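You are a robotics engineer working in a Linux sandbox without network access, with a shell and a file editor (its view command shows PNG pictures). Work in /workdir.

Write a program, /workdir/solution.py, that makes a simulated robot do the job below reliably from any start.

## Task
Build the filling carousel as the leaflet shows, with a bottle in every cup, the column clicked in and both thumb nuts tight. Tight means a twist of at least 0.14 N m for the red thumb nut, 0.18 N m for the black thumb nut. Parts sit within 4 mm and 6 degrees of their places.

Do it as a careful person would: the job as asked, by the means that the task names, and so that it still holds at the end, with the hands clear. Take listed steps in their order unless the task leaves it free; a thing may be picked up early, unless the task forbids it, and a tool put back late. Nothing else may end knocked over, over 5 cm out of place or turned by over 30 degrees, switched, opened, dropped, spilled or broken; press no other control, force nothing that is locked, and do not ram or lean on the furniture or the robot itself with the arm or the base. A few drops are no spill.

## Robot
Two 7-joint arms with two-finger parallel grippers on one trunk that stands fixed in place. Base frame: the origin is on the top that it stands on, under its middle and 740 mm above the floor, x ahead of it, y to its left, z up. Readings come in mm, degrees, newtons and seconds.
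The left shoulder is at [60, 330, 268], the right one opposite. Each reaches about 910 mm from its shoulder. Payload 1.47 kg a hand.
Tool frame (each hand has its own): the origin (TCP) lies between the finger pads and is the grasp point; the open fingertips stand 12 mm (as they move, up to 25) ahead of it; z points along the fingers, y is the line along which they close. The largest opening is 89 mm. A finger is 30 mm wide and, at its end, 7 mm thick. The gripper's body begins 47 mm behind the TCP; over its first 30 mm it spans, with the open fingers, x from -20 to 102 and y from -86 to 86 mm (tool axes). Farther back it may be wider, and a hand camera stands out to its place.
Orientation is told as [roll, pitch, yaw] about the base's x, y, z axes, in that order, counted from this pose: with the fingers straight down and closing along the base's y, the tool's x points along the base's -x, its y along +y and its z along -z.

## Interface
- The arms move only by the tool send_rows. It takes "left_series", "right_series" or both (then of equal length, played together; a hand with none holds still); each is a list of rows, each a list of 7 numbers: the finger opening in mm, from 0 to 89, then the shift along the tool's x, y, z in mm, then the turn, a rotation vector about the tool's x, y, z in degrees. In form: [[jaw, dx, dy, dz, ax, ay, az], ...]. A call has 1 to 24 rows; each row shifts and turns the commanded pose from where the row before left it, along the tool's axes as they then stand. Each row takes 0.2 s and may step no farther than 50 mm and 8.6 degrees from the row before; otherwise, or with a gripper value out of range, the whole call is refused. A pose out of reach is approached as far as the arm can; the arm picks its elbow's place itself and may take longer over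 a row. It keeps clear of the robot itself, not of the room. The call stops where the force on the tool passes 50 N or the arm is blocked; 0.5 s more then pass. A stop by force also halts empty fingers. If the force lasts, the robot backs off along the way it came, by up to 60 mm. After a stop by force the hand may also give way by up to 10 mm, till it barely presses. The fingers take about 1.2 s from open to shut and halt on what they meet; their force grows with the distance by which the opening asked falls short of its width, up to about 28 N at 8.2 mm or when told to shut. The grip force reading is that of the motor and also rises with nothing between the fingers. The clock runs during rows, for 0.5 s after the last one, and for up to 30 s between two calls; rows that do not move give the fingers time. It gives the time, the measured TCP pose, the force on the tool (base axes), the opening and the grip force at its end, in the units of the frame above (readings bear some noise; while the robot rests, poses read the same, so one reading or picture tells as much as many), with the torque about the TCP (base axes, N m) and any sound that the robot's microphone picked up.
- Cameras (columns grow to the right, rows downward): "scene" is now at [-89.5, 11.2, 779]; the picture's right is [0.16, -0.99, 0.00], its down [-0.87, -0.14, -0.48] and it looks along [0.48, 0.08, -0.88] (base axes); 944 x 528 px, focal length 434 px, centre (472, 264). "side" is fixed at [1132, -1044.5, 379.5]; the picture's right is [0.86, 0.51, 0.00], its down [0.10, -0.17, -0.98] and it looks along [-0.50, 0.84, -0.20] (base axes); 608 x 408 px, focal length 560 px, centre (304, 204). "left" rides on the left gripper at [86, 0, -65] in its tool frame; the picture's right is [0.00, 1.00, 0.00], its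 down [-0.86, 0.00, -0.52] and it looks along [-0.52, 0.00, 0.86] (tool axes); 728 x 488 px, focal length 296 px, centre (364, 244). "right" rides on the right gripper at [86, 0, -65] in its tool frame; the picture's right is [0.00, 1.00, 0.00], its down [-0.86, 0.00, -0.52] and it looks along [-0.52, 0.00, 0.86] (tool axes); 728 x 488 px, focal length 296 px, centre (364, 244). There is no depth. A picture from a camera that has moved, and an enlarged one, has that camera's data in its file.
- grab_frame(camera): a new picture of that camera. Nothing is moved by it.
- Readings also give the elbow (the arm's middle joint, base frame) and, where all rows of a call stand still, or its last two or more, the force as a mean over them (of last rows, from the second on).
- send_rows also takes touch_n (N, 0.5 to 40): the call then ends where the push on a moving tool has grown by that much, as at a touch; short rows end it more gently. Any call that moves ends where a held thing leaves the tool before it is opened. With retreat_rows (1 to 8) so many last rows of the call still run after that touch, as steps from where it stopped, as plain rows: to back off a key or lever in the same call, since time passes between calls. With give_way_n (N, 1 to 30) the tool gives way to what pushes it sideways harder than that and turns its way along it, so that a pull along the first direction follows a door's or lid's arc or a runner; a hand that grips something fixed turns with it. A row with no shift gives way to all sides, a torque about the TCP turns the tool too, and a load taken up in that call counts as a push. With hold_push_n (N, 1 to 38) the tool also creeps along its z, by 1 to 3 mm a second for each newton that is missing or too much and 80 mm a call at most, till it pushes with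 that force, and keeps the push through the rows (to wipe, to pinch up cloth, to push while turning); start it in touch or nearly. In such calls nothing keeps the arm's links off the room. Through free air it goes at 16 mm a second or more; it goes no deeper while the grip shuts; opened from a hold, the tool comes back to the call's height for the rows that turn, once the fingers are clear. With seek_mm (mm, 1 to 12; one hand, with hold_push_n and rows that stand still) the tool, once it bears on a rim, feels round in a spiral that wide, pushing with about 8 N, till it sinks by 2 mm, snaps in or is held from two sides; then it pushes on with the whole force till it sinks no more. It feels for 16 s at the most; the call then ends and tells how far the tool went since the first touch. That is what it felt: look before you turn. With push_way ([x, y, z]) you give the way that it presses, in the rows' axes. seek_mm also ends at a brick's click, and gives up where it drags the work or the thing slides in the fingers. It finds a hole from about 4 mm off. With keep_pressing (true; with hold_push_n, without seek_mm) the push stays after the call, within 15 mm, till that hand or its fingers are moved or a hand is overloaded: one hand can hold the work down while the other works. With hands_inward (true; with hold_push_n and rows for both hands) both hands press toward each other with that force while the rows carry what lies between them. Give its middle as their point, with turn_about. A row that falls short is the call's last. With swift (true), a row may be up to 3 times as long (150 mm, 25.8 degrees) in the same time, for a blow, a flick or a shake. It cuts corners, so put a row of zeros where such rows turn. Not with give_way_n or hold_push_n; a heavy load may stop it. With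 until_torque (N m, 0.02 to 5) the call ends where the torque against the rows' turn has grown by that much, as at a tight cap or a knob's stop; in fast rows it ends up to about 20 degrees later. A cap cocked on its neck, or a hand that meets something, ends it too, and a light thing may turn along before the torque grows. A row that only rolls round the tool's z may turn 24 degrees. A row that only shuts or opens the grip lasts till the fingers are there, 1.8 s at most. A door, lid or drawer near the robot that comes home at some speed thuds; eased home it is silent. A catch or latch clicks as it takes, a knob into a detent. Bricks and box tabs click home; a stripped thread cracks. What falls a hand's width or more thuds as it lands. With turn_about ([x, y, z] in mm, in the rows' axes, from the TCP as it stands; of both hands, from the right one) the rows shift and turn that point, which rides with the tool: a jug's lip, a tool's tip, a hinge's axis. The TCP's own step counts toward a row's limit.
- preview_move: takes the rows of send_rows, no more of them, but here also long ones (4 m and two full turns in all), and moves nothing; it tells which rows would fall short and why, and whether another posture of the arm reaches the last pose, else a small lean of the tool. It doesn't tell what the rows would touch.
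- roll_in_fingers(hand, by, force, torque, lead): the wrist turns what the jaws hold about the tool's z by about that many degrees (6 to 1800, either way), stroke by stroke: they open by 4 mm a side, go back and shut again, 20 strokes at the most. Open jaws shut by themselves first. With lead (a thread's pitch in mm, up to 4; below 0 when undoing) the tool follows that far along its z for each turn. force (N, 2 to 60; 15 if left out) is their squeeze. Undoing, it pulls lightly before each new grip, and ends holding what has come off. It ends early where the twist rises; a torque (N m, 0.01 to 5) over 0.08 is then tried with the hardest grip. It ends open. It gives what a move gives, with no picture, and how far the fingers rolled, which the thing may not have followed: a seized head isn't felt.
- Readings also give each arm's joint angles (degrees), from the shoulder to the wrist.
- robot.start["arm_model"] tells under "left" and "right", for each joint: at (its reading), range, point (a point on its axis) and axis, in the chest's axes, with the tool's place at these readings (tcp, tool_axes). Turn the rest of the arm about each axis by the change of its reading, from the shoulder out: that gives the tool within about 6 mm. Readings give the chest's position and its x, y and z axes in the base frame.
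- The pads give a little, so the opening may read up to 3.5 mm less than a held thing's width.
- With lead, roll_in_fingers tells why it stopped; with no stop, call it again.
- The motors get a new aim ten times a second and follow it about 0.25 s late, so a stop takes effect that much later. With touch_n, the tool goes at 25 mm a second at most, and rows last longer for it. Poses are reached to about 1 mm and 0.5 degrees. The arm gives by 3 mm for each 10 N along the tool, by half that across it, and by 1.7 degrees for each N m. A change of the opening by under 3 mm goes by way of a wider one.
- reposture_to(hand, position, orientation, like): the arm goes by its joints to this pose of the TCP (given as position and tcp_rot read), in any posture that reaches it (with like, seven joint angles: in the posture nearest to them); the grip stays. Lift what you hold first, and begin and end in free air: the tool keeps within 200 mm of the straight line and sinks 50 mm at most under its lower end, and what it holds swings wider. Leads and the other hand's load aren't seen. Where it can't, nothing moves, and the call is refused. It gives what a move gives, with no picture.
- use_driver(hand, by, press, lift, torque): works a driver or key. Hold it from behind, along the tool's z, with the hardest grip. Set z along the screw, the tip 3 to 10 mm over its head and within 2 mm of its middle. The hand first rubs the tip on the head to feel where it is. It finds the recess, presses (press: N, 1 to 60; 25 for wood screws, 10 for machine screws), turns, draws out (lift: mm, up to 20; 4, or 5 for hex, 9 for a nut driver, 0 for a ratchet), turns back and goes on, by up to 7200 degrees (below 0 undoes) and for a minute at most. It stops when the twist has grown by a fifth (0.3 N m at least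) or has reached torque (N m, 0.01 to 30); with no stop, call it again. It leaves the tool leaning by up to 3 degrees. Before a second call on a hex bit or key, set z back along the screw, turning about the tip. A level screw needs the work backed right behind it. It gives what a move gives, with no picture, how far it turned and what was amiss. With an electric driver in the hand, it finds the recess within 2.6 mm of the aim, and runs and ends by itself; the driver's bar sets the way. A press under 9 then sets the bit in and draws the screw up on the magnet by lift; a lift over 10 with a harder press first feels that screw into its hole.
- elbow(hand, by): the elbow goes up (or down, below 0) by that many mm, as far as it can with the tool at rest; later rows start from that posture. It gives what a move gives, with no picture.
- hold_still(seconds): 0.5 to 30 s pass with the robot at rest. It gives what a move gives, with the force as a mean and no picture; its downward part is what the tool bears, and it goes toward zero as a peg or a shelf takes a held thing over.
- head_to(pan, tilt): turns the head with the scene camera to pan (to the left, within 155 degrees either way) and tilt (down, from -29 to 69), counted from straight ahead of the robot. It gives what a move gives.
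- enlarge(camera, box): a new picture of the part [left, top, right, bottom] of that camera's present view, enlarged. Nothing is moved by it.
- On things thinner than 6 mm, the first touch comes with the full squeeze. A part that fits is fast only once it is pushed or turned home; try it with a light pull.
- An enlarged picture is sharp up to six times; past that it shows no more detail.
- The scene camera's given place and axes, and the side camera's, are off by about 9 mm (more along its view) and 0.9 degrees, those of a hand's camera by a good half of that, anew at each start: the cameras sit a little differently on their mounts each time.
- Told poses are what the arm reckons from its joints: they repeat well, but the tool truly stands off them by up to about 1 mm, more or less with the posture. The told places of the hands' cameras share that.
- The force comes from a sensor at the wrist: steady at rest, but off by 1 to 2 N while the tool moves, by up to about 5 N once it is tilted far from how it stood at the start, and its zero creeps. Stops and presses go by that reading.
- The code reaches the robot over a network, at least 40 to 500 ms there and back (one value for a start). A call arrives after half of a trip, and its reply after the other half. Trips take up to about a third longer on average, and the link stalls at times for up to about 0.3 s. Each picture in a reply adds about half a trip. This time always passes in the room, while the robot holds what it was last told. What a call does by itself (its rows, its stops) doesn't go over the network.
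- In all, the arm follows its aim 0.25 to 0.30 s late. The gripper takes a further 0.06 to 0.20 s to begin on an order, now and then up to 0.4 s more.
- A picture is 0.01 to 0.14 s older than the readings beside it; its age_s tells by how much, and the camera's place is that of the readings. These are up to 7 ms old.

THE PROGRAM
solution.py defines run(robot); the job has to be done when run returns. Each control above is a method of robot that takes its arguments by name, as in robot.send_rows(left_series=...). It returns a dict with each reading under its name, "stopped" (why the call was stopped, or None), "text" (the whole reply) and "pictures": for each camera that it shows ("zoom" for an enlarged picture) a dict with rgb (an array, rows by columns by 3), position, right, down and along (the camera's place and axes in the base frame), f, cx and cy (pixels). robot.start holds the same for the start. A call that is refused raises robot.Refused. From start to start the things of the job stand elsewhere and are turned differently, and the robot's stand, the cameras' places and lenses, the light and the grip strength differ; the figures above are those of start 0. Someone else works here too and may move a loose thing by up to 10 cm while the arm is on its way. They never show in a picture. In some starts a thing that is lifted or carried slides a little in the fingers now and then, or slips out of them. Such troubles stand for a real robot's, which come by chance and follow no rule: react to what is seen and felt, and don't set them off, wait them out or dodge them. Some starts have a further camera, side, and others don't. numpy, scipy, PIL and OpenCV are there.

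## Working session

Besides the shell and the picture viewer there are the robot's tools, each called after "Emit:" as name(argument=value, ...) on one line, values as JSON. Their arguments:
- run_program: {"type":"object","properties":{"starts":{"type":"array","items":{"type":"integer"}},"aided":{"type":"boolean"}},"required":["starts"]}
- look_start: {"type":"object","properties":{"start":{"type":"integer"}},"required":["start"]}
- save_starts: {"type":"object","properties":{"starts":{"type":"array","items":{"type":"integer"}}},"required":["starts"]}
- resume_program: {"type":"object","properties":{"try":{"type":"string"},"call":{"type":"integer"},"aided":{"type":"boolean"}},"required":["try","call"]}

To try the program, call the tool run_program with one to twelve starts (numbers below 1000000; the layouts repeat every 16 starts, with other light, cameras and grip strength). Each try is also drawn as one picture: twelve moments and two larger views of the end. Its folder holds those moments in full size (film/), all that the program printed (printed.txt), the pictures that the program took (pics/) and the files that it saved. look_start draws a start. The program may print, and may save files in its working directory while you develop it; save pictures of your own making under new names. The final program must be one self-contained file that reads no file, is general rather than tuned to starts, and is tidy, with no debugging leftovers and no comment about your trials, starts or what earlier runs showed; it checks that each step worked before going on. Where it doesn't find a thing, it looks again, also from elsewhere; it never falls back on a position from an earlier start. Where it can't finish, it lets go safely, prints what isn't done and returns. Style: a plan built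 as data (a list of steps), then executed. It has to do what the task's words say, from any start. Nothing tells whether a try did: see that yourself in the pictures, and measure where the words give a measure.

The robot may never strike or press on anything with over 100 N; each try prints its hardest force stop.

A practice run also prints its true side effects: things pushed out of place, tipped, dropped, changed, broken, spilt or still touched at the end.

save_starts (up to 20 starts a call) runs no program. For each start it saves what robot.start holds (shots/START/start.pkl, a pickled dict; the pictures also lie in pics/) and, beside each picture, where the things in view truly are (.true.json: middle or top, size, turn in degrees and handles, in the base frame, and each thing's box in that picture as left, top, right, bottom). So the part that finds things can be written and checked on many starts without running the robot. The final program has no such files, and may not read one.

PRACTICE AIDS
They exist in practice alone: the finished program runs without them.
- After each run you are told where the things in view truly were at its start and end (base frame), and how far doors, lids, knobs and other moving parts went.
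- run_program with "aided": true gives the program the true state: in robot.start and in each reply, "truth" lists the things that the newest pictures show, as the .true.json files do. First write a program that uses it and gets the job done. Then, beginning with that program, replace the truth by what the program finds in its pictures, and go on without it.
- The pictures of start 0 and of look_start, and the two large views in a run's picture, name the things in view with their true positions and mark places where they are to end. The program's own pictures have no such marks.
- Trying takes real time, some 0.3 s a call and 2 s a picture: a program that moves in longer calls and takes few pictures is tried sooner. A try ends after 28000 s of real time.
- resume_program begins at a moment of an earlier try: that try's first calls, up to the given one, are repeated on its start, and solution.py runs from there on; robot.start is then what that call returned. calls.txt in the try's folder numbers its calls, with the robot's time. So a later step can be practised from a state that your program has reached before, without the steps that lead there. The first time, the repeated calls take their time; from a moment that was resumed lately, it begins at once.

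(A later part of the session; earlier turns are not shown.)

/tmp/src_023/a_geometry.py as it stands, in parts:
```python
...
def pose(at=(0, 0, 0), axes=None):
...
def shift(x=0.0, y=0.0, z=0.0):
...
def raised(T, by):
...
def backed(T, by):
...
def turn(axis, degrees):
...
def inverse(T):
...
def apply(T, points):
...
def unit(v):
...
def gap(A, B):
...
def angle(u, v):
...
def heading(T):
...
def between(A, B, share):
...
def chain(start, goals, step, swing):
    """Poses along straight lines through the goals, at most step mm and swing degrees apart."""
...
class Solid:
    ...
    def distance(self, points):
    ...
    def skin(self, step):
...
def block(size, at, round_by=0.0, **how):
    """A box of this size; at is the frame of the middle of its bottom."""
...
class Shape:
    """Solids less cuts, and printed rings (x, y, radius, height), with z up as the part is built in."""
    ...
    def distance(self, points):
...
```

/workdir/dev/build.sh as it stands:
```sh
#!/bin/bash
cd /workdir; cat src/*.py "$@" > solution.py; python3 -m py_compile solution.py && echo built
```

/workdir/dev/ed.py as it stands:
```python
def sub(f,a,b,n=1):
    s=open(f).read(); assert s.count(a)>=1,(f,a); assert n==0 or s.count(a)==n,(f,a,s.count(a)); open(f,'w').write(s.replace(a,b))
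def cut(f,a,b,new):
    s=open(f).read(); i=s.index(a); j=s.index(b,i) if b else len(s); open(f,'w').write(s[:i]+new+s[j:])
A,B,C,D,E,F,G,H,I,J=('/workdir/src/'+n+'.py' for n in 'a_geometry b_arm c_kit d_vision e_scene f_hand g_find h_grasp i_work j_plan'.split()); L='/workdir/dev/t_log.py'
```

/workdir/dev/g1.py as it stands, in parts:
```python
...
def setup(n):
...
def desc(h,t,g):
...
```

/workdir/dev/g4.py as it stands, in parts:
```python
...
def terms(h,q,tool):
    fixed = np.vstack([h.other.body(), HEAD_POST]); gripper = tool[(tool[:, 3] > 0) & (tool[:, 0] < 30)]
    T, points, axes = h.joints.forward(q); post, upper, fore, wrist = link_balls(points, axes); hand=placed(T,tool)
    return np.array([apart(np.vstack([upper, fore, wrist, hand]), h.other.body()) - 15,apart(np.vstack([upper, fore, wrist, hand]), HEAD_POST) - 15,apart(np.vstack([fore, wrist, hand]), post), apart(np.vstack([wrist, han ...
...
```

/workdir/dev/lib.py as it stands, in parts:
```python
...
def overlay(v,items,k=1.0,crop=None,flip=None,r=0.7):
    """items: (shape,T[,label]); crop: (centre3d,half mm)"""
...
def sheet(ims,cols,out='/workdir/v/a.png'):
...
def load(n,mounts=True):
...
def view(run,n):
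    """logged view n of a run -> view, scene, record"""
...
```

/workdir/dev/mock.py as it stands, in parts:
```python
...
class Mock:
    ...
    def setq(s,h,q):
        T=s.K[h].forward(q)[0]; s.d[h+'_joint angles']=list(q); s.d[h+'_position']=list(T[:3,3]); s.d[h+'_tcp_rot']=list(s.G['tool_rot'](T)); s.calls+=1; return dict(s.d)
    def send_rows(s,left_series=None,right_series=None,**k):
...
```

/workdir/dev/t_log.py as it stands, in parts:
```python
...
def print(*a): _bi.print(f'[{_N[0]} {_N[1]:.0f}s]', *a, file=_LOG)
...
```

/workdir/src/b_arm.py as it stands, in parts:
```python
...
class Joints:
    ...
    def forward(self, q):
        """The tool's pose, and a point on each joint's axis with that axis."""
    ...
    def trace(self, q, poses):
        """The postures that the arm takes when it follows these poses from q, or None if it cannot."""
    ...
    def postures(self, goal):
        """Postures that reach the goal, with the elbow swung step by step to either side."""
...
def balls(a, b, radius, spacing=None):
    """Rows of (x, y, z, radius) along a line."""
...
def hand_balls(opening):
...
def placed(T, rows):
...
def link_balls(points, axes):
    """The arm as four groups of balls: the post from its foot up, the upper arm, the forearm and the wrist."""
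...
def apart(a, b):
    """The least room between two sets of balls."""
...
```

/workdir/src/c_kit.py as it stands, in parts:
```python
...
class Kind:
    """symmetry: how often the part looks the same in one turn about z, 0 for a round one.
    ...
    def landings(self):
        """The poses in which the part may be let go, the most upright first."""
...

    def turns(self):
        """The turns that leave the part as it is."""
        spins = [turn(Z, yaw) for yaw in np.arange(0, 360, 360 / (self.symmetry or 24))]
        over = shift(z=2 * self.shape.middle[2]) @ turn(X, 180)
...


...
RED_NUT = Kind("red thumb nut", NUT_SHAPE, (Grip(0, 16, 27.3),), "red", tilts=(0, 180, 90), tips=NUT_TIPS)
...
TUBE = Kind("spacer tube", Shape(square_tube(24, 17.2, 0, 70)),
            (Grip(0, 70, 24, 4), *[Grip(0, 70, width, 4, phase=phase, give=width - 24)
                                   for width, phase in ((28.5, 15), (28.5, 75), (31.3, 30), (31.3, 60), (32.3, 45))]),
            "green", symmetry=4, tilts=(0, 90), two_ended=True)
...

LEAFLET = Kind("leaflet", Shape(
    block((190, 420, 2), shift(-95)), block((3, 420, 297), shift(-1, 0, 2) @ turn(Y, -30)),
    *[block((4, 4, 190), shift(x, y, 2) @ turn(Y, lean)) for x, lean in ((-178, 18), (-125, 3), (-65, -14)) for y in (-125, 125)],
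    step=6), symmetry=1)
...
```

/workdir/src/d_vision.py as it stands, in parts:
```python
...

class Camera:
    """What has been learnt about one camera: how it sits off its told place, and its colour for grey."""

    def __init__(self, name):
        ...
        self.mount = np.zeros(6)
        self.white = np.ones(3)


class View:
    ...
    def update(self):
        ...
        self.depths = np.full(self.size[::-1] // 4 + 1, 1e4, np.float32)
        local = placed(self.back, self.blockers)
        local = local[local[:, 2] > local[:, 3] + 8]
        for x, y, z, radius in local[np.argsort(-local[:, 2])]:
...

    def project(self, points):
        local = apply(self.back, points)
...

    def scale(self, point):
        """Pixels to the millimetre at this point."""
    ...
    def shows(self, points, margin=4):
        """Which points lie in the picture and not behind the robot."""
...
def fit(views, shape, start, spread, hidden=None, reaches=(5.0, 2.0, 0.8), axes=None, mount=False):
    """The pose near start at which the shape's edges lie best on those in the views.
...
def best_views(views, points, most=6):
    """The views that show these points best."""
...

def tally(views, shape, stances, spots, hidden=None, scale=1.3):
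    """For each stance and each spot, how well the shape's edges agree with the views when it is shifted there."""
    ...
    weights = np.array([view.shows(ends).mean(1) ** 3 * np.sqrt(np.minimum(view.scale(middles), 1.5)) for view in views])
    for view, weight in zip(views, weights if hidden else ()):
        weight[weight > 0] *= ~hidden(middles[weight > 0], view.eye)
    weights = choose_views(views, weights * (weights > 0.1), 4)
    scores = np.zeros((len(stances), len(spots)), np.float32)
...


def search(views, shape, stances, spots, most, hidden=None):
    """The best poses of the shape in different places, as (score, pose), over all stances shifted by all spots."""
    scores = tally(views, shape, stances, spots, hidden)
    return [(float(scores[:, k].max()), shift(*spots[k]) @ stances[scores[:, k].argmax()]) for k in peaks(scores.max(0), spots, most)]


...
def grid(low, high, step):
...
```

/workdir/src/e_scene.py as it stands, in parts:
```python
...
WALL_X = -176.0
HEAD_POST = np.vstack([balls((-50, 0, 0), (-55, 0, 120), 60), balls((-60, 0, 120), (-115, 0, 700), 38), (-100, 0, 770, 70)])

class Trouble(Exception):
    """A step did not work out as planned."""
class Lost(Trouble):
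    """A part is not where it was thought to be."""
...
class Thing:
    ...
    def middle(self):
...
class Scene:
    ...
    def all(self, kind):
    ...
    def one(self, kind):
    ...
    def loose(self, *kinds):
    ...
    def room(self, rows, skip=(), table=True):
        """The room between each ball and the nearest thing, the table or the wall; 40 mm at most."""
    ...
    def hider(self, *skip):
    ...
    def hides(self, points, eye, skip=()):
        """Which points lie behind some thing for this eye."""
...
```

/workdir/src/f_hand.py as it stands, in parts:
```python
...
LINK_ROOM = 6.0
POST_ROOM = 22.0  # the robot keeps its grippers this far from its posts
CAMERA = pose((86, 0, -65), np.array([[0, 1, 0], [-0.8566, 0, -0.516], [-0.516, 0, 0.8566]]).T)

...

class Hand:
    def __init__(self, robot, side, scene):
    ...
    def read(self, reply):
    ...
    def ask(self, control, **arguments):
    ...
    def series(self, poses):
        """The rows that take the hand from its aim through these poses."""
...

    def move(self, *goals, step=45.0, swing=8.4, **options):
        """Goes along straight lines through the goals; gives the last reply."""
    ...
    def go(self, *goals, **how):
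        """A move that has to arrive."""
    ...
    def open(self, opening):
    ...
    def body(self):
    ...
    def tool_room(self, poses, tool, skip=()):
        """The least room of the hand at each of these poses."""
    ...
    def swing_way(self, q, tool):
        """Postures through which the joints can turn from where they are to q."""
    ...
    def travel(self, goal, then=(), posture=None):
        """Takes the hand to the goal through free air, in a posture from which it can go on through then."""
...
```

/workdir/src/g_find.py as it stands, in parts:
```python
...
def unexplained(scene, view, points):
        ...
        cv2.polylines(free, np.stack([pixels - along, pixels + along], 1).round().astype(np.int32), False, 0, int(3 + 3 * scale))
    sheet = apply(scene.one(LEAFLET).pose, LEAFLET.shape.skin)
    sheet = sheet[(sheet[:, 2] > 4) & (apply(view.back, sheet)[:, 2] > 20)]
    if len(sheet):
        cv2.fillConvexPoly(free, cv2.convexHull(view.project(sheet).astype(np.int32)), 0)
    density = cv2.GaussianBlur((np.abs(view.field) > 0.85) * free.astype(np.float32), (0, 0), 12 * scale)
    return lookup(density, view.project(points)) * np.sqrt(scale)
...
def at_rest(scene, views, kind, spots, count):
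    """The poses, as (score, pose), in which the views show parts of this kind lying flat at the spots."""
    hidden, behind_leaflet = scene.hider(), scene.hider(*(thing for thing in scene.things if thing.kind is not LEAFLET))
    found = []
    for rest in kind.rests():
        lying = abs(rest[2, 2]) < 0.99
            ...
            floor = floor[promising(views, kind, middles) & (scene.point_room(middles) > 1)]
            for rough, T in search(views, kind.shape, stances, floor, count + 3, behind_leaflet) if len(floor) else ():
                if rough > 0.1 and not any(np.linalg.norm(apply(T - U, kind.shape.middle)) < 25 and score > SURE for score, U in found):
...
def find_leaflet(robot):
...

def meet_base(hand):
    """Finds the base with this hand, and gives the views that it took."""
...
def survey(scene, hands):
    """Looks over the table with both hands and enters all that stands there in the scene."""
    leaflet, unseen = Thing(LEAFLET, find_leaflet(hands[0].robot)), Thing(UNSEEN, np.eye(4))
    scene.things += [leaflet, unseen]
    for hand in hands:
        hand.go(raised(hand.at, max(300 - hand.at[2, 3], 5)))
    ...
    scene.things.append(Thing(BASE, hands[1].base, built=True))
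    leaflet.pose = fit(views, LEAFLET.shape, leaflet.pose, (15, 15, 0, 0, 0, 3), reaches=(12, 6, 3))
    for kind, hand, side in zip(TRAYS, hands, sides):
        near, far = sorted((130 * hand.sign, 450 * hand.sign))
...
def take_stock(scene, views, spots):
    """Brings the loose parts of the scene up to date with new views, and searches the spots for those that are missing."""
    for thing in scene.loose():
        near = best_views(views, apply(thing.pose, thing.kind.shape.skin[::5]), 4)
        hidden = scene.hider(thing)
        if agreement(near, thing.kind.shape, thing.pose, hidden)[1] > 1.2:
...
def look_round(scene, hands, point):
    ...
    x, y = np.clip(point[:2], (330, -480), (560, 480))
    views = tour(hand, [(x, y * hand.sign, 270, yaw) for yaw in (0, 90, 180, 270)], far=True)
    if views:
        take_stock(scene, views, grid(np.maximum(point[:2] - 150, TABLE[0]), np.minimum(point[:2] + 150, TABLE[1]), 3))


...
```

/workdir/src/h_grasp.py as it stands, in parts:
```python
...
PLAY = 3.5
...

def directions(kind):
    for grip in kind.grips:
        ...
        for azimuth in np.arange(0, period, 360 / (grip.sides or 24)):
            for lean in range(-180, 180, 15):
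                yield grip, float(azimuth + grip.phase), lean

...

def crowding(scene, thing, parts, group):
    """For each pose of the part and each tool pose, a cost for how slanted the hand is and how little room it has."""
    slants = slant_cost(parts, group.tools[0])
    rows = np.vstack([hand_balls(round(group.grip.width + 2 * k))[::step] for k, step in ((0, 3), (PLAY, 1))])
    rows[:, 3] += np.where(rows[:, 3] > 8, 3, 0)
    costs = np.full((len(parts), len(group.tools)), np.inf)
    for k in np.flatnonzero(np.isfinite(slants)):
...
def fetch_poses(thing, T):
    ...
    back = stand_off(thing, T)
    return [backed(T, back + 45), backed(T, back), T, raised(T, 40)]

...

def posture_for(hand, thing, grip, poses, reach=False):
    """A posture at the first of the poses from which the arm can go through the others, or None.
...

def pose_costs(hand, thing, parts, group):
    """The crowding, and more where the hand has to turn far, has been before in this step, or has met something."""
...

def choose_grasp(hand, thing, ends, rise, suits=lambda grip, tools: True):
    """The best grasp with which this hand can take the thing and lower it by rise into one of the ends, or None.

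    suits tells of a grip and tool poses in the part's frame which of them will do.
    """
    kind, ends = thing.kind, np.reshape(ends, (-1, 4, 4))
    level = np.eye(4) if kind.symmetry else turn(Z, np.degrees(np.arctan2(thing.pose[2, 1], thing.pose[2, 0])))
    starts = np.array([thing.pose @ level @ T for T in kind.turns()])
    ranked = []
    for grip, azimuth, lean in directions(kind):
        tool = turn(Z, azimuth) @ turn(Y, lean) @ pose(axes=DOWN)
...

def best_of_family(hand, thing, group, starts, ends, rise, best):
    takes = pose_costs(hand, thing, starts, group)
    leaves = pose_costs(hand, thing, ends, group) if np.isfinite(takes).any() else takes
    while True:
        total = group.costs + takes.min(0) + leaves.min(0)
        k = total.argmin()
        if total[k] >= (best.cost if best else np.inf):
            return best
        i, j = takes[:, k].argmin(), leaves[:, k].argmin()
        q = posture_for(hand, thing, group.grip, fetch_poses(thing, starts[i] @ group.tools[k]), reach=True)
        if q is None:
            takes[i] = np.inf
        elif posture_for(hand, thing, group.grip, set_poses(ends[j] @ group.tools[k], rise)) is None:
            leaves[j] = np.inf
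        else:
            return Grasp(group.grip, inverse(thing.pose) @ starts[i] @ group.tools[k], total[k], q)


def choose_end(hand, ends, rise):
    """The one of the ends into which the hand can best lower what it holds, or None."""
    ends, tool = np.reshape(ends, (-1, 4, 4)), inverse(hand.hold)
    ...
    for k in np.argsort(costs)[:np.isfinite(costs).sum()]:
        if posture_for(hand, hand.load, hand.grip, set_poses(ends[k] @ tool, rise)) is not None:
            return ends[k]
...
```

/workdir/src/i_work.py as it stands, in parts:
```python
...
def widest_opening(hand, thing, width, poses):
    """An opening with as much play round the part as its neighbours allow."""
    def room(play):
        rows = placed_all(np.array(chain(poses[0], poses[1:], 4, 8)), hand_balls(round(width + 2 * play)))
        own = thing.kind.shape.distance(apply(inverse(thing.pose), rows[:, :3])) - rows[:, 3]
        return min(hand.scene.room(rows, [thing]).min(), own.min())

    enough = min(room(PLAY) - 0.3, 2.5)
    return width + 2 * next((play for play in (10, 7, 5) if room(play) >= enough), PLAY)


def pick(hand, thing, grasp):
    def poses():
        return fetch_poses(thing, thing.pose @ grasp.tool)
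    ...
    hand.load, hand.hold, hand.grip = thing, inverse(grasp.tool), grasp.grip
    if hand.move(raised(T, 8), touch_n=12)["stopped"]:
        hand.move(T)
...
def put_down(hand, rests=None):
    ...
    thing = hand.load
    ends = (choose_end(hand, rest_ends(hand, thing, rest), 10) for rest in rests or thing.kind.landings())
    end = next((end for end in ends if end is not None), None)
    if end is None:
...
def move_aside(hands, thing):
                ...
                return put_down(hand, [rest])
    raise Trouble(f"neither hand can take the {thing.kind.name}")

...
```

```bash
cd /workdir; cat > /tmp/t6.py <<'EOF'
import sys; _a=sys.argv; sys.argv=['x']; __name__='x'
exec(open('/workdir/dev/g1.py').read())
POST_ROOM=0
n=int(_a[1]); sc,r,H=setup(n); t=sc.one(RED_NUT if n==0 else TUBE); print(t.pose[:3,3],sc.one(LEAFLET).pose[:3,3],heading(sc.one(LEAFLET).pose))
if len(_a)>2: t.pose=shift(float(_a[2]),float(_a[3]),0)
S=np.array([[-2.3,20.6,27.5,23.2,24],[-1.5,54.5,-37.3,24.3,2.8],[0.3,-1.7,-97.3,73.9,-26.9],[83,-9.1,-51.2,14.5,27.8],[0.9,67.8,-53.2,20,9.9]])
def robo(T,jaw):
    C=np.vstack([np.c_[S[:,0],s*(S[:,1]+S[:,4]/20*(jaw-34)/2),S[:,2],S[:,3]] for s in(1,-1)])
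    return apart(placed(T,C),np.array([(60,-330,59.7,65.6),(60,-330,125.4,61.5)]))
def terms(h,q,tool):
    T, points, axes = h.joints.forward(q); post, upper, fore, wrist = link_balls(points, axes); hand=placed(T,tool)
    return np.array([apart(np.vstack([upper, fore, wrist, hand]), h.other.body()) ,apart(np.vstack([upper, fore, wrist, hand]), HEAD_POST) ,apart(np.vstack([fore, wrist, hand]), post), apart(np.vstack([wrist, hand]), upper),float(sc.room(np.vstack([upper,fore,wrist])).min()),sc.room(hand,[t],table=False).min()]).round()
res=[]; grip=t.kind.grips[0]; w=round(grip.width+7); tl=hand_balls(w)
starts=np.array([t.pose@(turn(Z,a)) for a in np.arange(0,360,7.5 if n==0 else 90)])
for lean in np.arange(-67.5,68,7.5):
    g=family(t.kind,grip,0.0,lean)
    if not len(g.tools): continue
    a=crowding(sc,t,starts,g)+g.costs
    for i in np.flatnonzero(np.isfinite(a.min(1))):
        ks=np.flatnonzero(a[i]<a[i].min()+3); sc_=[min(robo(starts[i]@g.tools[k],w),sc.room(placed(starts[i]@g.tools[k],tl),[t],table=False).min()-3) for k in ks]; k=ks[np.argmax(sc_)]
        T=starts[i]@g.tools[k]; P=fetch_poses(t,T); rb=robo(T,w)
        if rb<-6: continue
        for h in H:
            rr=[]
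            for q in h.joints.postures(P[0]):
                qs=h.joints.trace(q,chain(P[0],P[1:],40,8))
                if qs: rr.append(np.min([terms(h,v,tl) for v in [q,*qs]],0))
            if rr:
                b=max(rr,key=lambda x:x.min())
                if b.min()>0: print(lean,h.side,'cost',round(a[i,k],1),'back',-T[:3,2].round(2),'robot %.0f'%rb,b,flush=True)
EOF
(OMP_NUM_THREADS=1 python3 /tmp/t6.py 0 129 -208 > /tmp/o0.txt &  OMP_NUM_THREADS=1 python3 /tmp/t6.py 15 > /tmp/o15.txt; wait); cat /tmp/o0.txt /tmp/o15.txt
```

```text
[ 129.59 -207.47    0.1 ] [257.87  39.44  -1.62] -0.5315254513586619
-37.5 left cost 8.5 back [ 0.53 -0.3   0.79] robot -0 [ 32. 117. 282. 243.  19.   5.]
-37.5 right cost 7.8 back [-0.37  0.48  0.79] robot 22 [219.   9.  49.  24.   3.   3.]
-37.5 right cost 7.7 back [-0.43  0.43  0.79] robot 14 [239.   4.  43.  22.   6.   7.]
-37.5 right cost 7.9 back [-0.48  0.37  0.79] robot 9 [261.   6.  39.  57.   3.  11.]
-37.5 right cost 7.9 back [-0.53  0.3   0.79] robot 1 [277.  22.  33.  50.   4.  11.]
-30.0 left cost 7.7 back [ 0.43 -0.25  0.87] robot -2 [ 22. 111. 282. 244.  38.   3.]
-22.5 left cost 7.7 back [ 0.33 -0.19  0.92] robot -4 [  8. 107. 279. 244.  26.   1.]
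22.5 left cost 7.7 back [ 0.33 -0.19  0.92] robot -4 [  8. 107. 279. 244.  26.   1.]
30.0 left cost 7.7 back [ 0.43 -0.25  0.87] robot -3 [ 22. 111. 282. 244.  38.   3.]
37.5 right cost 8.1 back [-0.37  0.48  0.79] robot 21 [220.  11.  46.  21.   2.   2.]
37.5 right cost 7.4 back [-0.48  0.37  0.79] robot 10 [261.   6.  39.  57.   3.  10.]
37.5 left cost 7.5 back [ 0.53 -0.3   0.79] robot -1 [ 28. 117. 282. 243.  19.   5.]
45.0 right cost 8.6 back [-0.61  0.35  0.71] robot 4 [282.   2.  35.  70.  37.   9.]
45.0 right cost 8.6 back [ 0.61 -0.35  0.71] robot 2 [407. 196.  34.  51.  40.   7.]
45.0 left cost 8.8 back [ 0.65 -0.27  0.71] robot 13 [ 35. 132. 281. 243.   6.   1.]
45.0 right cost 8.8 back [ 0.65 -0.27  0.71] robot 13 [407. 193.  41.  67.  40.   1.]
52.5 right cost 9.5 back [-0.73  0.3   0.61] robot -4 [323.  31.  30.  19.   6.   8.]
52.5 right cost 9.6 back [ 0.63 -0.48  0.61] robot -5 [420. 200.  30.  77.  40.  16.]
52.5 right cost 9.7 back [ 0.69 -0.4   0.61] robot 6 [417. 197.  37.  87.  40.   9.]
52.5 right cost 9.8 back [ 0.73 -0.3   0.61] robot 16 [415. 195.  44.  45.  40.   2.]
60.0 right cost 11.8 back [ 0.69 -0.53  0.5 ] robot -2 [270. 130.  31.  87.  34.   5.]
60.0 right cost 12.1 back [ 0.75 -0.43  0.5 ] robot 7 [252. 111.  37.  87.  34.   6.]
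60.0 right cost 13.4 back [ 0.8  -0.33  0.5 ] robot 16 [229.  88.  45.  91.  31.   2.]
[ 110.99 -215.39    0.16] [258.29  36.73  -0.55] 0.7956877281915427
```

```bash
cd /workdir; python3 - <<'EOF'
s=open('/tmp/t6.py').read()
s=s.replace("res=[]; grip=t.kind.grips[0]; w=round(grip.width+7); tl=hand_balls(w)\n","")
s=s.replace("for lean in np.arange(-67.5,68,7.5):\n    g=family(t.kind,grip,0.0,lean)","for grip,lean in itertools.product(t.kind.grips,np.arange(-67.5,68,7.5)):\n    w=round(grip.width+7); tl=hand_balls(w); g=family(t.kind,grip,grip.phase,lean)")
s=s.replace("print(lean,h.side","print(grip.phase,lean,h.side")
open('/tmp/t6.py','w').write(s)
EOF
(OMP_NUM_THREADS=1 python3 /tmp/t6.py 15 > /tmp/o15.txt & OMP_NUM_THREADS=1 python3 /tmp/t6.py 0 68 -243 > /tmp/o0.txt; wait); cat /tmp/o15.txt /tmp/o0.txt;  OMP_NUM_THREADS=1 python3 dev/g1.py 15
```

```text
[ 110.99 -215.39    0.16] [258.29  36.73  -0.55] 0.7956877281915427
30 -30.0 right cost 10.9 back [-0.29  0.4   0.87] robot 21 [225.  18.  43.  60.   6.   8.]
30 30.0 right cost 10.9 back [-0.29  0.4   0.87] robot 23 [226.  20.  34.  52.  10.   3.]
60 -60.0 right cost 18.5 back [ 0.79 -0.35  0.5 ] robot 4 [419. 190.  25.  61.  40.   5.]
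60 -52.5 right cost 16.6 back [ 0.72 -0.32  0.61] robot 3 [419. 193.  24.  54.  40.   6.]
60 -45.0 right cost 14.3 back [ 0.65 -0.29  0.71] robot -0 [416. 191.  21.  44.  40.   5.]
60 -45.0 right cost 14.0 back [-0.65  0.29  0.71] robot 0 [309.  34.  21.  61.  10.  37.]
60 -37.5 left cost 15.1 back [ 0.56 -0.25  0.79] robot -3 [  4. 117. 282. 243.  27.   4.]
60 -37.5 right cost 15.1 back [ 0.56 -0.25  0.79] robot -3 [414. 193.  20.  55.  40.   4.]
60 37.5 right cost 15.1 back [ 0.56 -0.25  0.79] robot -4 [403. 187.  20.  54.  40.   4.]
60 45.0 right cost 14.4 back [-0.65  0.29  0.71] robot -1 [308.  34.  21.  56.   8.  19.]
60 45.0 right cost 14.7 back [ 0.65 -0.29  0.71] robot -1 [410. 191.  21.  16.  40.   6.]
60 52.5 right cost 16.1 back [ 0.72 -0.32  0.61] robot 1 [417. 193.  24.  33.  40.   7.]
60 60.0 right cost 16.6 back [ 0.79 -0.35  0.5 ] robot 3 [420. 190.  25.  57.  40.   6.]
60 67.5 right cost 18.5 back [ 0.84 -0.38  0.38] robot 3 [287. 143.  29.  68.  40.   9.]
45 -30.0 right cost 15.0 back [-0.39  0.32  0.87] robot 11 [264.  25.  30.  55.  16.  10.]
[ 129.59 -207.47    0.1 ] [257.87  39.44  -1.62] -0.5315254513586619
0.0 -37.5 right cost 8.5 back [-0.08  0.6   0.79] robot 4 [206.  35.  12.  34.   1.   8.]
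0.0 -37.5 right cost 8.2 back [-0.16  0.59  0.79] robot 2 [214.  14.   9.  32.  16.  13.]
0.0 -37.5 right cost 8.2 back [-0.43  0.43  0.79] robot -5 [286.  11.   3.  60.  40.  36.]
0.0 -30.0 left cost 7.4 back [-0.35  0.35  0.87] robot -3 [  3.   4. 243. 241.  10.  37.]
0.0 -22.5 left cost 6.9 back [-0.19  0.33  0.92] robot -4 [  7.   6. 231. 244.   2.  39.]
0.0 45.0 right cost 8.7 back [-0.09  0.7   0.71] robot 1 [176.   4.  12.  27.   3.  19.]
0.0 45.0 right cost 8.5 back [-0.56  0.43  0.71] robot -3 [311.  23.   4.  30.   4.  32.]
15 spacer tube aside [ 111. -215.   35.] r c18.3 w31 l60 tip8,37.5 to [array([ 352., -180.,    4.]), array([ 424., -180.,    4.])] t0 71s
```

```bash
cd /workdir; cat > /tmp/t7.py <<'EOF'
exec(open('/workdir/dev/lib.py').read())
run='023_start16'
_,sc,_=view(run,105); Lf=sc.one(LEAFLET); print(Lf.pose[:3,3],heading(Lf.pose))
p=apply(Lf.pose,(-45,-210,70)); c=[]
for f in glob.glob(f'runs/{run}/views/*.pkl'):
    n=int(os.path.basename(f)[:-4])
    if n>105: continue
    v,_,d=view(run,n)
    v.camera.mount=view(run,105)[0].camera.mount if d['side']=='right' else view(run,[int(os.path.basename(g)[:-4]) for g in glob.glob(f'runs/{run}/views/*.pkl') if pickle.load(open(g,'rb'))['side']=='right'][0])[0].camera.mount; v.update()
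    if d['side']=='right' and v.shows(p[None])[0]: c.append((v.scale(p),n,v))
c.sort(key=lambda x:-x[0]); print([(round(float(a),1),n) for a,n,_ in c])
sheet([overlay(v,[(LEAFLET.shape,Lf.pose)],crop=(p,110,500),r=1) for _,n,v in c[:6]],3)
EOF
OMP_NUM_THREADS=1 python3 /tmp/t7.py
```

```text
[258.76  36.7   -0.1 ] 0.07238722423791227
[(1.4, 43), (1.2, 35), (1.0, 53), (0.8, 42), (0.7, 45)]
```

View /workdir/v/a.png

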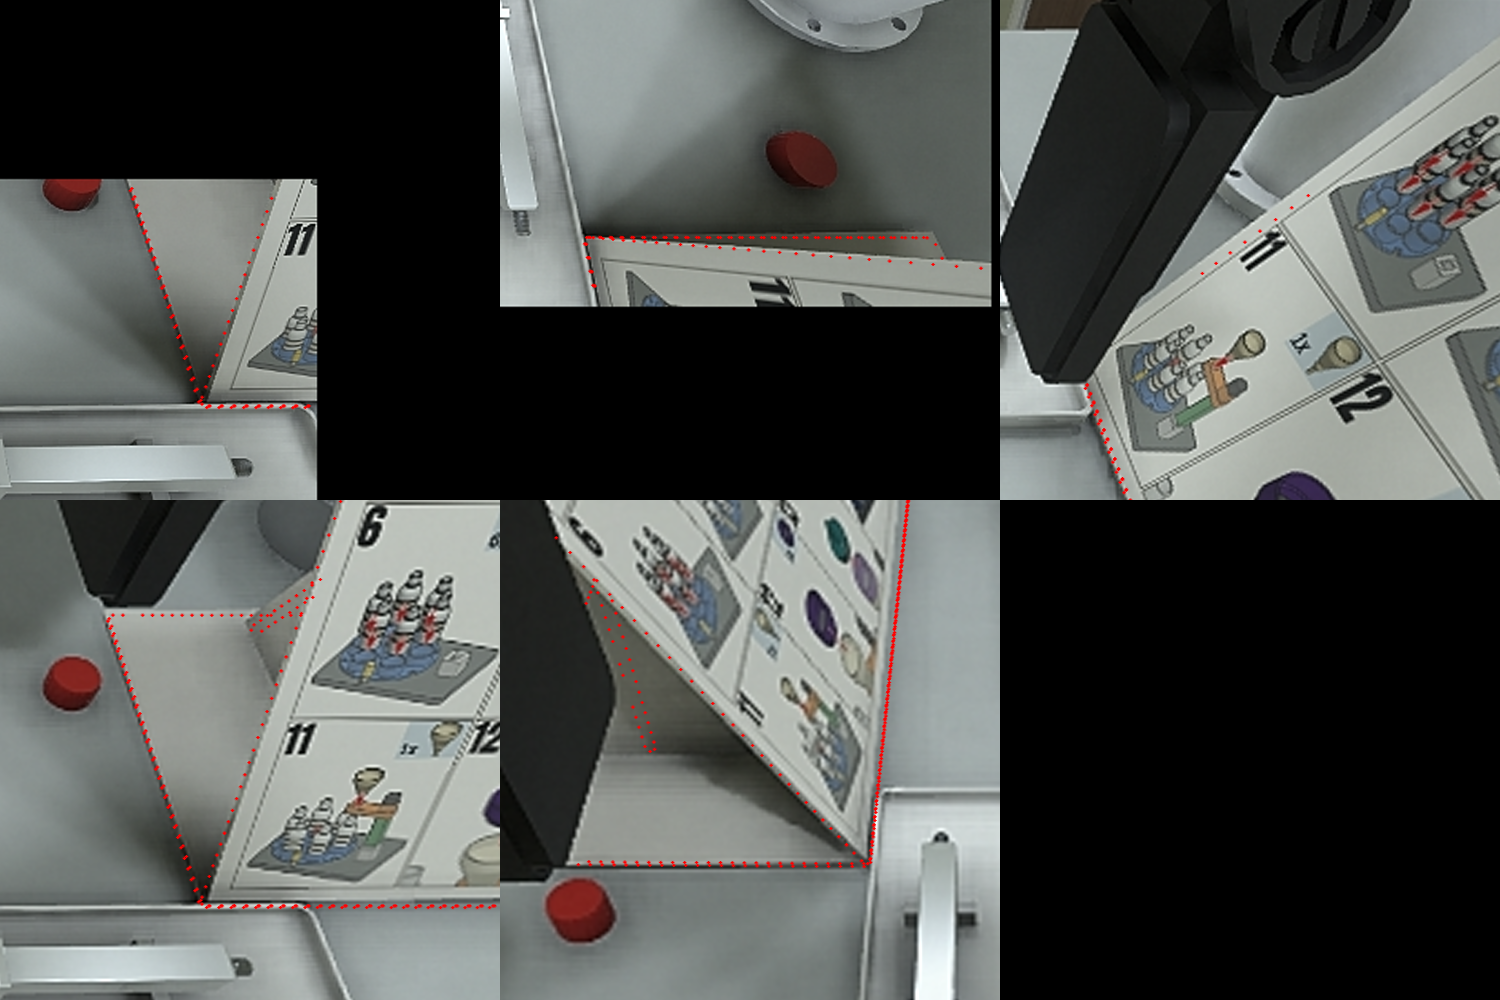

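```bash
cd /workdir; cat > /tmp/e.py <<'EOF'
exec(open('/workdir/dev/ed.py').read())
cut(D,"        local = placed(self.back, self.blockers)\n","    def project(self, points):",'''        centres, radii = apply(self.back, self.blockers[:, :3]), self.blockers[:, 3]
        across = unit(np.cross(centres, (1, 0.3, 0.1)))
        round_about = RIM[:, :1] * across[:, None] + RIM[:, 1:] * np.cross(unit(centres), across)[:, None]
        reach = (radii + 1) / np.sqrt(np.maximum((centres ** 2).sum(1) - radii ** 2, 1))
        rays = unit(centres)[:, None] + 1.03 * reach[:, None, None] * round_about
        rims = rays[..., :2] / np.maximum(rays[..., 2:], 0.05) * self.f + self.centre
        shown = (centres[:, 2] > 8) & (rims.max(1) > 0).all(1) & (rims.min(1) < self.size).all(1)
        for k in sorted(np.flatnonzero(shown), key=lambda k: -centres[k, 2]):
            cv2.fillConvexPoly(self.depths, cv2.convexHull(rims[k].astype(np.int32)), float(centres[k, 2]), shift=2)

''')
sub(D,'class Camera:','RIM = np.array([turn(Z, degrees)[:2, 0] for degrees in range(0, 360, 30)])\n\n\nclass Camera:')
EOF
python3 /tmp/e.py; cat >> dev/lib.py <<'EOF'
def run_views(run,a=0,b=60):
    """logged views a..b with the mounts and whites that the run ended up with"""
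    ns=sorted(int(os.path.basename(f)[:-4]) for f in glob.glob(f'/workdir/runs/{run}/views/*.pkl')); cams={}; vs=[]
    for n in ns:
        d=pickle.load(open(f'/workdir/runs/{run}/views/{n}.pkl','rb'))
        if d['mount'].any(): c=cams.setdefault(d['side'],Camera(d['side'])); c.mount=d['mount']; c.white=d['white']
    for n in ns:
        if a<=n<=b:
            v,_,d=view(run,n); v.camera=cams.get(d['side'],v.camera); v.update(); v.n=n; v.side=d['side']; vs.append(v)
    return vs
EOF
cat > /tmp/t8.py <<'EOF'
exec(open('/workdir/dev/lib.py').read())
run='023_start31'; vs=run_views(run,0,56); n=min(k for k in (int(os.path.basename(f)[:-4]) for f in glob.glob(f'runs/{run}/views/*.pkl')) if k>56); _,sc,_=view(run,n)
t=sc.one(TUBE); sc.things.remove(t); T=shift(111,-217,0)@turn(Z,8)
t0=time.time(); [v.update() for v in vs]; print('update',(time.time()-t0)/len(vs))
for s,U in at_rest(sc,vs,TUBE,grid(*TABLE,3),1): print(round(s,2),apply(U,TUBE.shape.middle),angle(U[:3,2],Z))
near=best_views(vs,apply(T,TUBE.shape.skin[::5])); print([v.n for v in near]); U=settle(sc,near,TUBE,T,sc.hider()); print(U[:3,3],likeness(near,TUBE,U,sc.hider()))
ims=[overlay(v,[(TUBE.shape,U)],crop=(T[:3,3]+30*Z,90,330),r=1) for v in near[:6]]
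for v in [vs[-1],*near[:2]]:
    im=v.rgb[...,::-1].copy(); m=cv2.resize((v.depths<1e4).astype(np.uint8),None,fx=4,fy=4,interpolation=0)[:im.shape[0],:im.shape[1]]; im[m>0,2]=200; ims.append(cv2.resize(im,(330,221)))
sheet(ims,3)
EOF
OMP_NUM_THREADS=1 python3 /tmp/t8.py
```

```text
update 0.0009201594761439732
0.13 [ 137.22 -218.41   35.07] 8.537736462515939e-07
0.32 [  89.78 -224.36   11.99] 89.99999941980869
0.13 [ 107.56 -236.77   11.98] 90.00000087862321
[13, 20, 36, 39, 43, 54]
[ 111.26 -215.68   -0.01] (np.float64(0.8481275185510619), 2.3037974683544302)
```

View /workdir/v/a.png

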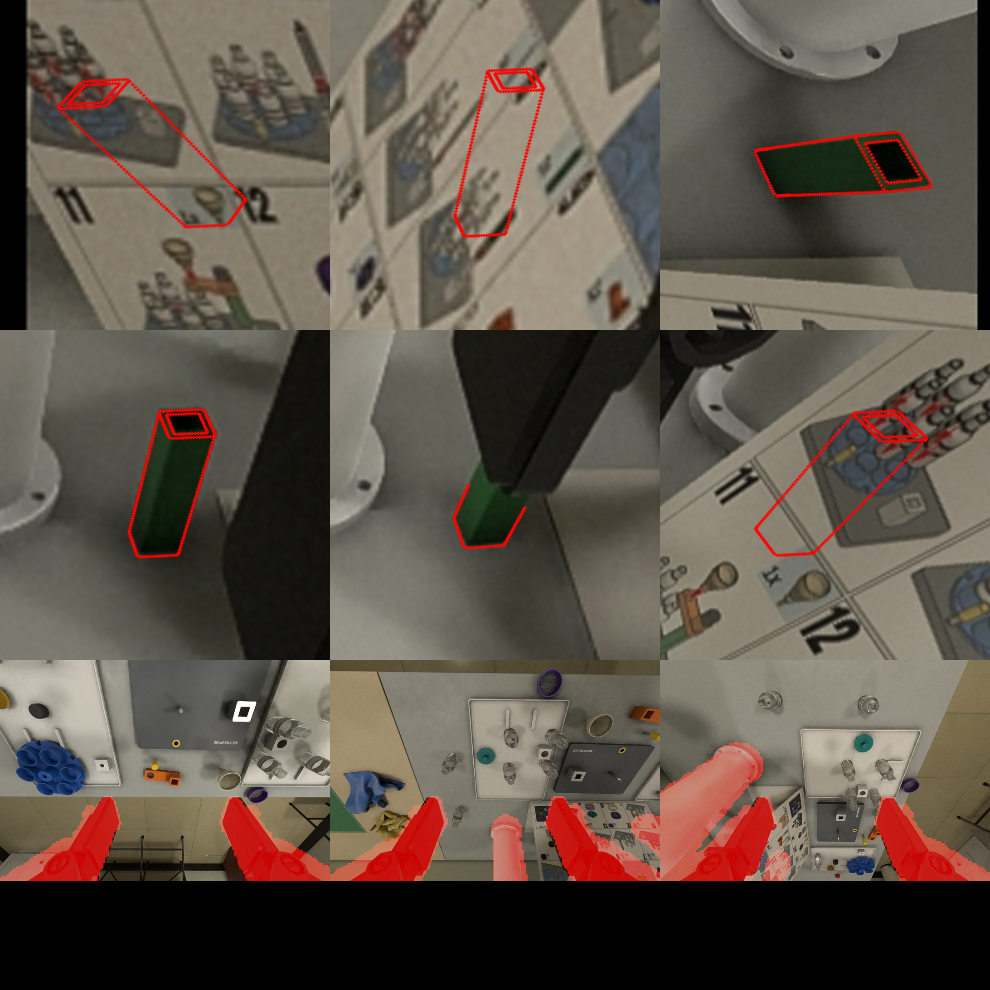

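```bash
cd /workdir; cat > /tmp/e.py <<'EOF'
exec(open('/workdir/dev/ed.py').read())
# the sheet as a screen
sub(D,'''    """What has been learnt about one camera: how it sits off its told place, and its colour for grey."""
''','''    """What has been learnt about one camera: how it sits off its told place, its colour for grey, and a screen of balls
    that stands in its way."""
''')
sub(D,"        self.white = np.ones(3)\n","        self.white = np.ones(3)\n        self.screen = np.zeros((0, 4))\n")
sub(D,"        centres, radii = apply(self.back, self.blockers[:, :3]), self.blockers[:, 3]\n","        local = placed(self.back, np.vstack([self.blockers, self.camera.screen]))\n        centres, radii = local[:, :3], local[:, 3]\n")
sub(D,"def tally(views, shape, stances, spots, hidden=None, scale=1.3):","def tally(views, shape, stances, spots, scale=1.3):")
sub(D,"""    for view, weight in zip(views, weights if hidden else ()):
        weight[weight > 0] *= ~hidden(middles[weight > 0], view.eye)
""","")
sub(D,"def search(views, shape, stances, spots, most, hidden=None):","def search(views, shape, stances, spots, most):")
sub(D,"tally(views, shape, stances, spots, hidden)","tally(views, shape, stances, spots)")
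sub(C,'''LEAFLET = Kind("leaflet", Shape(
    block((190, 420, 2), shift(-95)), block((3, 420, 297), shift(-1, 0, 2) @ turn(Y, -30)),
''','''SHEET = shift(-1, 0, 2) @ turn(Y, -30)
SHEET_BALLS = placed(SHEET, np.vstack([balls((0, -196, z), (0, 196, z), 10, 12) for z in np.linspace(14, 283, 23)]))
LEAFLET = Kind("leaflet", Shape(
    block((190, 420, 2), shift(-95)), block((3, 420, 297), SHEET),
''')
cut(G,"    sheet = apply(scene.one(LEAFLET).pose, LEAFLET.shape.skin)\n","    density = ","")
sub(G,"""    hidden, behind_leaflet = scene.hider(), scene.hider(*(thing for thing in scene.things if thing.kind is not LEAFLET))
    found = []
""","    hidden, found = scene.hider(), []\n")
sub(G,"count + 3, behind_leaflet)","count + 3)")
sub(G,"""    leaflet.pose = fit(views, LEAFLET.shape, leaflet.pose, (15, 15, 0, 0, 0, 3), reaches=(12, 6, 3))
""","""    refit_leaflet(scene, views, 15)
""")
sub(G,"""    leaflet, unseen = Thing(LEAFLET, find_leaflet(hands[0].robot)), Thing(UNSEEN, np.eye(4))
    scene.things += [leaflet, unseen]
""","""    unseen = Thing(UNSEEN, np.eye(4))
    scene.things += [Thing(LEAFLET, find_leaflet(hands[0].robot)), unseen]
""")
sub(G,'def meet_base(hand):','''def refit_leaflet(scene, views, leeway):
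    """Fits the leaflet's stand to the views, and tells their cameras what its sheet hides."""
    leaflet = scene.one(LEAFLET)
    leaflet.pose = fit(views, LEAFLET.shape, leaflet.pose, (leeway, leeway, 0, 0, 0, leeway / 5), reaches=(0.8 * leeway, 6, 3, 2))
    for view in views:
        view.camera.screen = placed(leaflet.pose, SHEET_BALLS)
        view.update()


def meet_base(hand):''')
sub(G,"""    for thing in scene.loose():
        near = best_views(views, apply(thing.pose, thing.kind.shape.skin[::5]), 4)
""","""    refit_leaflet(scene, views, 8)
    for thing in scene.loose():
        near = best_views(views, apply(thing.pose, thing.kind.shape.skin[::5]), 4)
""")
sub(G,"""for yaw in (0, 90, 180, 270)], far=True)
""","""for yaw in (0, 90, 180, 270)], far=True)
    if point[0] < 260:
        views += views_round(hand, point, 130, 360, (150, 180, 210, 240))
""")
# posts
sub(E,"HEAD_POST = ","ARM_POSTS = np.vstack([balls((60, y, 30), (60, y, 268), 54) for y in (-330, 330)])\nHEAD_POST = ")
sub(F,"POST_ROOM = 22.0  # the robot keeps its grippers this far from its posts\n","")
sub(F,"        gripper = tool[(tool[:, 3] > 0) & (tool[:, 0] < 30)]\n","")
sub(F,"""                       apart(np.vstack([fore, wrist, hand]), post), apart(np.vstack([wrist, hand]), upper),
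                       apart(hand, fore), apart(placed(T, gripper), post[2:]) - POST_ROOM + LINK_ROOM)
""","""                       apart(np.vstack([fore, wrist, hand]), post) - 6, apart(np.vstack([wrist, hand]), upper), apart(hand, fore))
""")
sub(F,"class Hand:",'''def by_a_post(T):
    return apart(placed(T, hand_balls(40)), ARM_POSTS) < 50


class Hand:''')
sub(F,"    def move(self, *goals,",'''    def may_take(self, T, opening):
        """Whether the robot lets its gripper, with this opening, come as near to its posts as this pose is."""
        if not by_a_post(T):
            return True
        if self.jaw != opening:
            self.open(opening)
        return "no clear posture" not in self.ask("preview_move", **self.series([T]))["text"]

    def move(self, *goals,''')
sub(H,"def directions(kind):","def directions(kind, step):")
sub(H,"for lean in range(-180, 180, 15):\n                yield grip, float(azimuth + grip.phase), lean","for lean in np.arange(-180, 180, step):\n                yield grip, float(azimuth + grip.phase), float(lean)")
sub(H,"""    rows = np.vstack([hand_balls(round(group.grip.width + 2 * k))[::step] for k, step in ((0, 3), (PLAY, 1))])
    rows[:, 3] += np.where(rows[:, 3] > 8, 3, 0)
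""","""    rows = np.vstack([padded_hand(group.grip.width)[::3], padded_hand(group.grip.width + 2 * PLAY)])
""")
sub(H,"def crowding(",'''def padded_hand(opening):
    """The hand with a margin round all but its fingers."""
    rows = hand_balls(round(opening))
    return rows + np.outer(rows[:, 3] > 8, (0, 0, 0, 3))


def crowding(''')
sub(H,"    return [backed(T, back + 45), backed(T, back), T, raised(T, 40)]","    return [backed(T, back + 45), backed(T, back), T, backed(T, back + 45) if by_a_post(T) else raised(T, 40)]")
cut(H,"def posture_for(","def pose_costs(",'''def postures_for(hand, thing, grip, poses):
    """A few postures at the first of the poses from which the arm can go through the others."""
    tool = hand_balls(round(grip.width + 2 * PLAY))
    if hand.tool_room(chain(poses[0], poses[1:], 8, 8), tool, [thing]).min() > 0.5:
        yield from itertools.islice(hand.postures(poses[0], tool, poses[1:]), 3)


def fetch_posture(hand, thing, grip, T):
    """A posture that the arm can get into, and from which it can fetch the part at the tool pose T; or None."""
    opening = grip.width + 2 * PLAY
    for q in postures_for(hand, thing, grip, fetch_poses(thing, T)):
        if not hand.may_take(T, opening):
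            break
        if hand.swing_way(q, hand_balls(round(opening))):
            return q
    return None


def can_set(hand, thing, grip, T, rise):
    return next(postures_for(hand, thing, grip, set_poses(T, rise)), None) is not None


''')
sub(H,"def choose_grasp(hand, thing, ends, rise, suits=lambda grip, tools: True):","def choose_grasp(hand, thing, ends, rise, suits=lambda grip, tools: True, step=15.0):")
sub(H,"which of them will do.\n    \"\"\"\n    kind, ends","which of them will do. Ways of approach are tried step degrees apart.\n    \"\"\"\n    kind, ends")
sub(H,"for T in kind.turns()])\n    ranked","for T in kind.turns(step)])\n    ranked")
sub(H,"in directions(kind):","in directions(kind, step):")
cut(H,"def best_of_family(","def choose_end(",'''def best_of_family(hand, thing, group, starts, ends, rise, best):
    takes, leaves = pose_costs(hand, thing, starts, group), None
    posture = lru_cache(maxsize=None)(lambda i, k: fetch_posture(hand, thing, group.grip, starts[i] @ group.tools[k]))
    while True:
        total = group.costs + takes.min(0) + (0 if leaves is None else leaves.min(0))
        k = total.argmin()
        i = takes[:, k].argmin()
        if total[k] >= (best.cost if best else np.inf):
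            return best
        if posture(i, k) is None:
            takes[i] = np.inf
        elif leaves is None:
            leaves = pose_costs(hand, thing, ends, group)
        elif can_set(hand, thing, group.grip, ends[leaves[:, k].argmin()] @ group.tools[k], rise):
            return Grasp(group.grip, inverse(thing.pose) @ starts[i] @ group.tools[k], total[k], posture(i, k))
        else:
            leaves[leaves[:, k].argmin()] = np.inf


''')
sub(H,"        if posture_for(hand, hand.load, hand.grip, set_poses(ends[k] @ tool, rise)) is not None:","        if can_set(hand, hand.load, hand.grip, ends[k] @ tool, rise):")
sub(C,'''    def turns(self):
        """The turns that leave the part as it is."""
        spins = [turn(Z, yaw) for yaw in np.arange(0, 360, 360 / (self.symmetry or 24))]''','''    def turns(self, step=15.0):
        """The turns that leave the part as it is; for a round part they are step degrees apart."""
        spins = [turn(Z, yaw) for yaw in np.arange(0, 360, 360 / self.symmetry if self.symmetry else step)]''')
cut(I,"    def room(play):","def pick(",'''    def room(play):
        way = np.array(chain(poses[0], poses[1:], 4, 8))
        rows = placed_all(inverse(thing.pose) @ way, hand_balls(round(width + 2 * play)))
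        own = thing.kind.shape.distance(rows[:, :3]) - rows[:, 3]
        return min(hand.scene.room(placed_all(way, padded_hand(width + 2 * play)), [thing]).min(), own.min())

    enough = min(room(PLAY) - 0.3, 2.5)
    return width + 2 * next((play for play in (10, 7, 5) if room(play) >= enough and not by_a_post(poses[-1])), PLAY)


''')
sub(I,'hand.move(raised(T, 8), touch_n=12)','hand.move(between(T, up, 8 / gap(T, up)), touch_n=12)')
sub(I,"rest_ends(hand, thing, rest), 10)\n            if grasp:","rest_ends(hand, thing, rest), 10, step=7.5)\n            if grasp:")
sub(I,'raise Trouble(f"neither hand can take the {thing.kind.name}")','raise Lost(f"neither hand can take the {thing.kind.name}", thing)')
EOF
python3 /tmp/e.py; dev/build.sh dev/t_log.py; grep -n "posture_for\|POST_ROOM\|directions(" src/*.py dev/g1.py dev/g2.py dev/t_log.py
cat >> dev/mock.py <<'EOF'
_S=np.array([[-2.3,20.6,27.5,23.2,24],[-1.5,54.5,-37.3,24.3,2.8],[0.3,-1.7,-97.3,73.9,-26.9],[83,-9.1,-51.2,14.5,27.8],[0.9,67.8,-53.2,20,9.9]])
def _preview(s,left_series=None,right_series=None):
    G=s.G; h='left' if left_series else 'right'; T=s.K[h].forward(np.array(s.d[h+'_joint angles']))[0]; jaw=s.d[h+'_width']; s.previews=getattr(s,'previews',0)+1
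    C=np.vstack([np.c_[_S[:,0],k*(_S[:,1]+_S[:,4]/20*(jaw-34)/2),_S[:,2],_S[:,3]] for k in(1,-1)]); bad=False
    for r in left_series or right_series:
        T=G['nudge'](T,np.array(r[1:])); last=G['apart'](G['placed'](T,C),np.array([(60,y,z,R) for y in(-330,330) for z,R in((59.7,65.6),(125.4,61.5))]))<0; bad|=last
    return dict(text='fall short'*int(bad)+' no clear posture'*int(last))
Mock.preview_move=_preview
EOF
cat > dev/g5.py <<'EOF'
# move_aside planning for a part at given places: g5.py layout kind x,y[,yaw] ...
import sys; _a=sys.argv; sys.argv=['x']; __name__='x'
exec(open('/workdir/dev/g1.py').read())
for p in _a[3:]:
    p=[float(x) for x in p.split(',')]; sc,r,H=setup(int(_a[1])); t=sc.one(globals()[_a[2]]); t.pose=shift(*p[:2],0)@turn(Z,p[2] if len(p)>2 else 0); t0=time.time(); g=None
    for rest,h in itertools.product(t.kind.landings(),sorted(H,key=lambda h:-h.sign*t.middle[1])):
        g=choose_grasp(h,t,rest_ends(h,t,rest),10,step=7.5)
        if g: break
    print(p,g and (desc(h,t,g),(-(t.pose@g.tool)[:3,2]).round(2)), round(time.time()-t0),'s previews',getattr(r,'previews',0),flush=True)
    if g:
        P=fetch_poses(t,t.pose@g.tool); h.open(g.grip.width+7); h.travel(P[0],P[1:],g.posture); h.go(*P[1:3]); h.open(g.grip.width); h.load,h.hold,h.grip=t,inverse(g.tool),g.grip; h.go(P[3]); n=len(r.log)
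        end=choose_end(h,rest_ends(h,t,rest),10); a,*th=set_poses(end@inverse(h.hold),10); h.travel(a,th); print('   ',[x[0] for x in r.log[n:]],end[:3,3])
EOF
sed -i "s/return dict(s.d)$/return dict(s.d,stopped=None)/" dev/mock.py
(OMP_NUM_THREADS=1 python3 dev/g5.py 0 RED_NUT 129,-208 68,-243 > /tmp/o0.txt 2>&1 & OMP_NUM_THREADS=1 python3 dev/g5.py 15 TUBE 111,-216,8 > /tmp/o15.txt 2>&1; wait); cat /tmp/o0.txt /tmp/o15.txt
```

```text
built
src/h_grasp.py:57:def directions(kind, step):
src/h_grasp.py:152:    for grip, azimuth, lean in directions(kind, step):
[129.0, -208.0] ('r c12.1 w27 l45 tip8,13.0', array([ 0.61, -0.35,  0.71])) 10 s previews 7
    ['rep', 'rep'] [ 340. -432.    0.]
[68.0, -243.0] None 274 s previews 18
[111.0, -216.0, 8.0] ('r c21.6 w31 l60 tip8,62.5', array([ 0.8 , -0.32,  0.5 ])) 21 s previews 14
    ['rows'] [ 508. -444.    0.]
```

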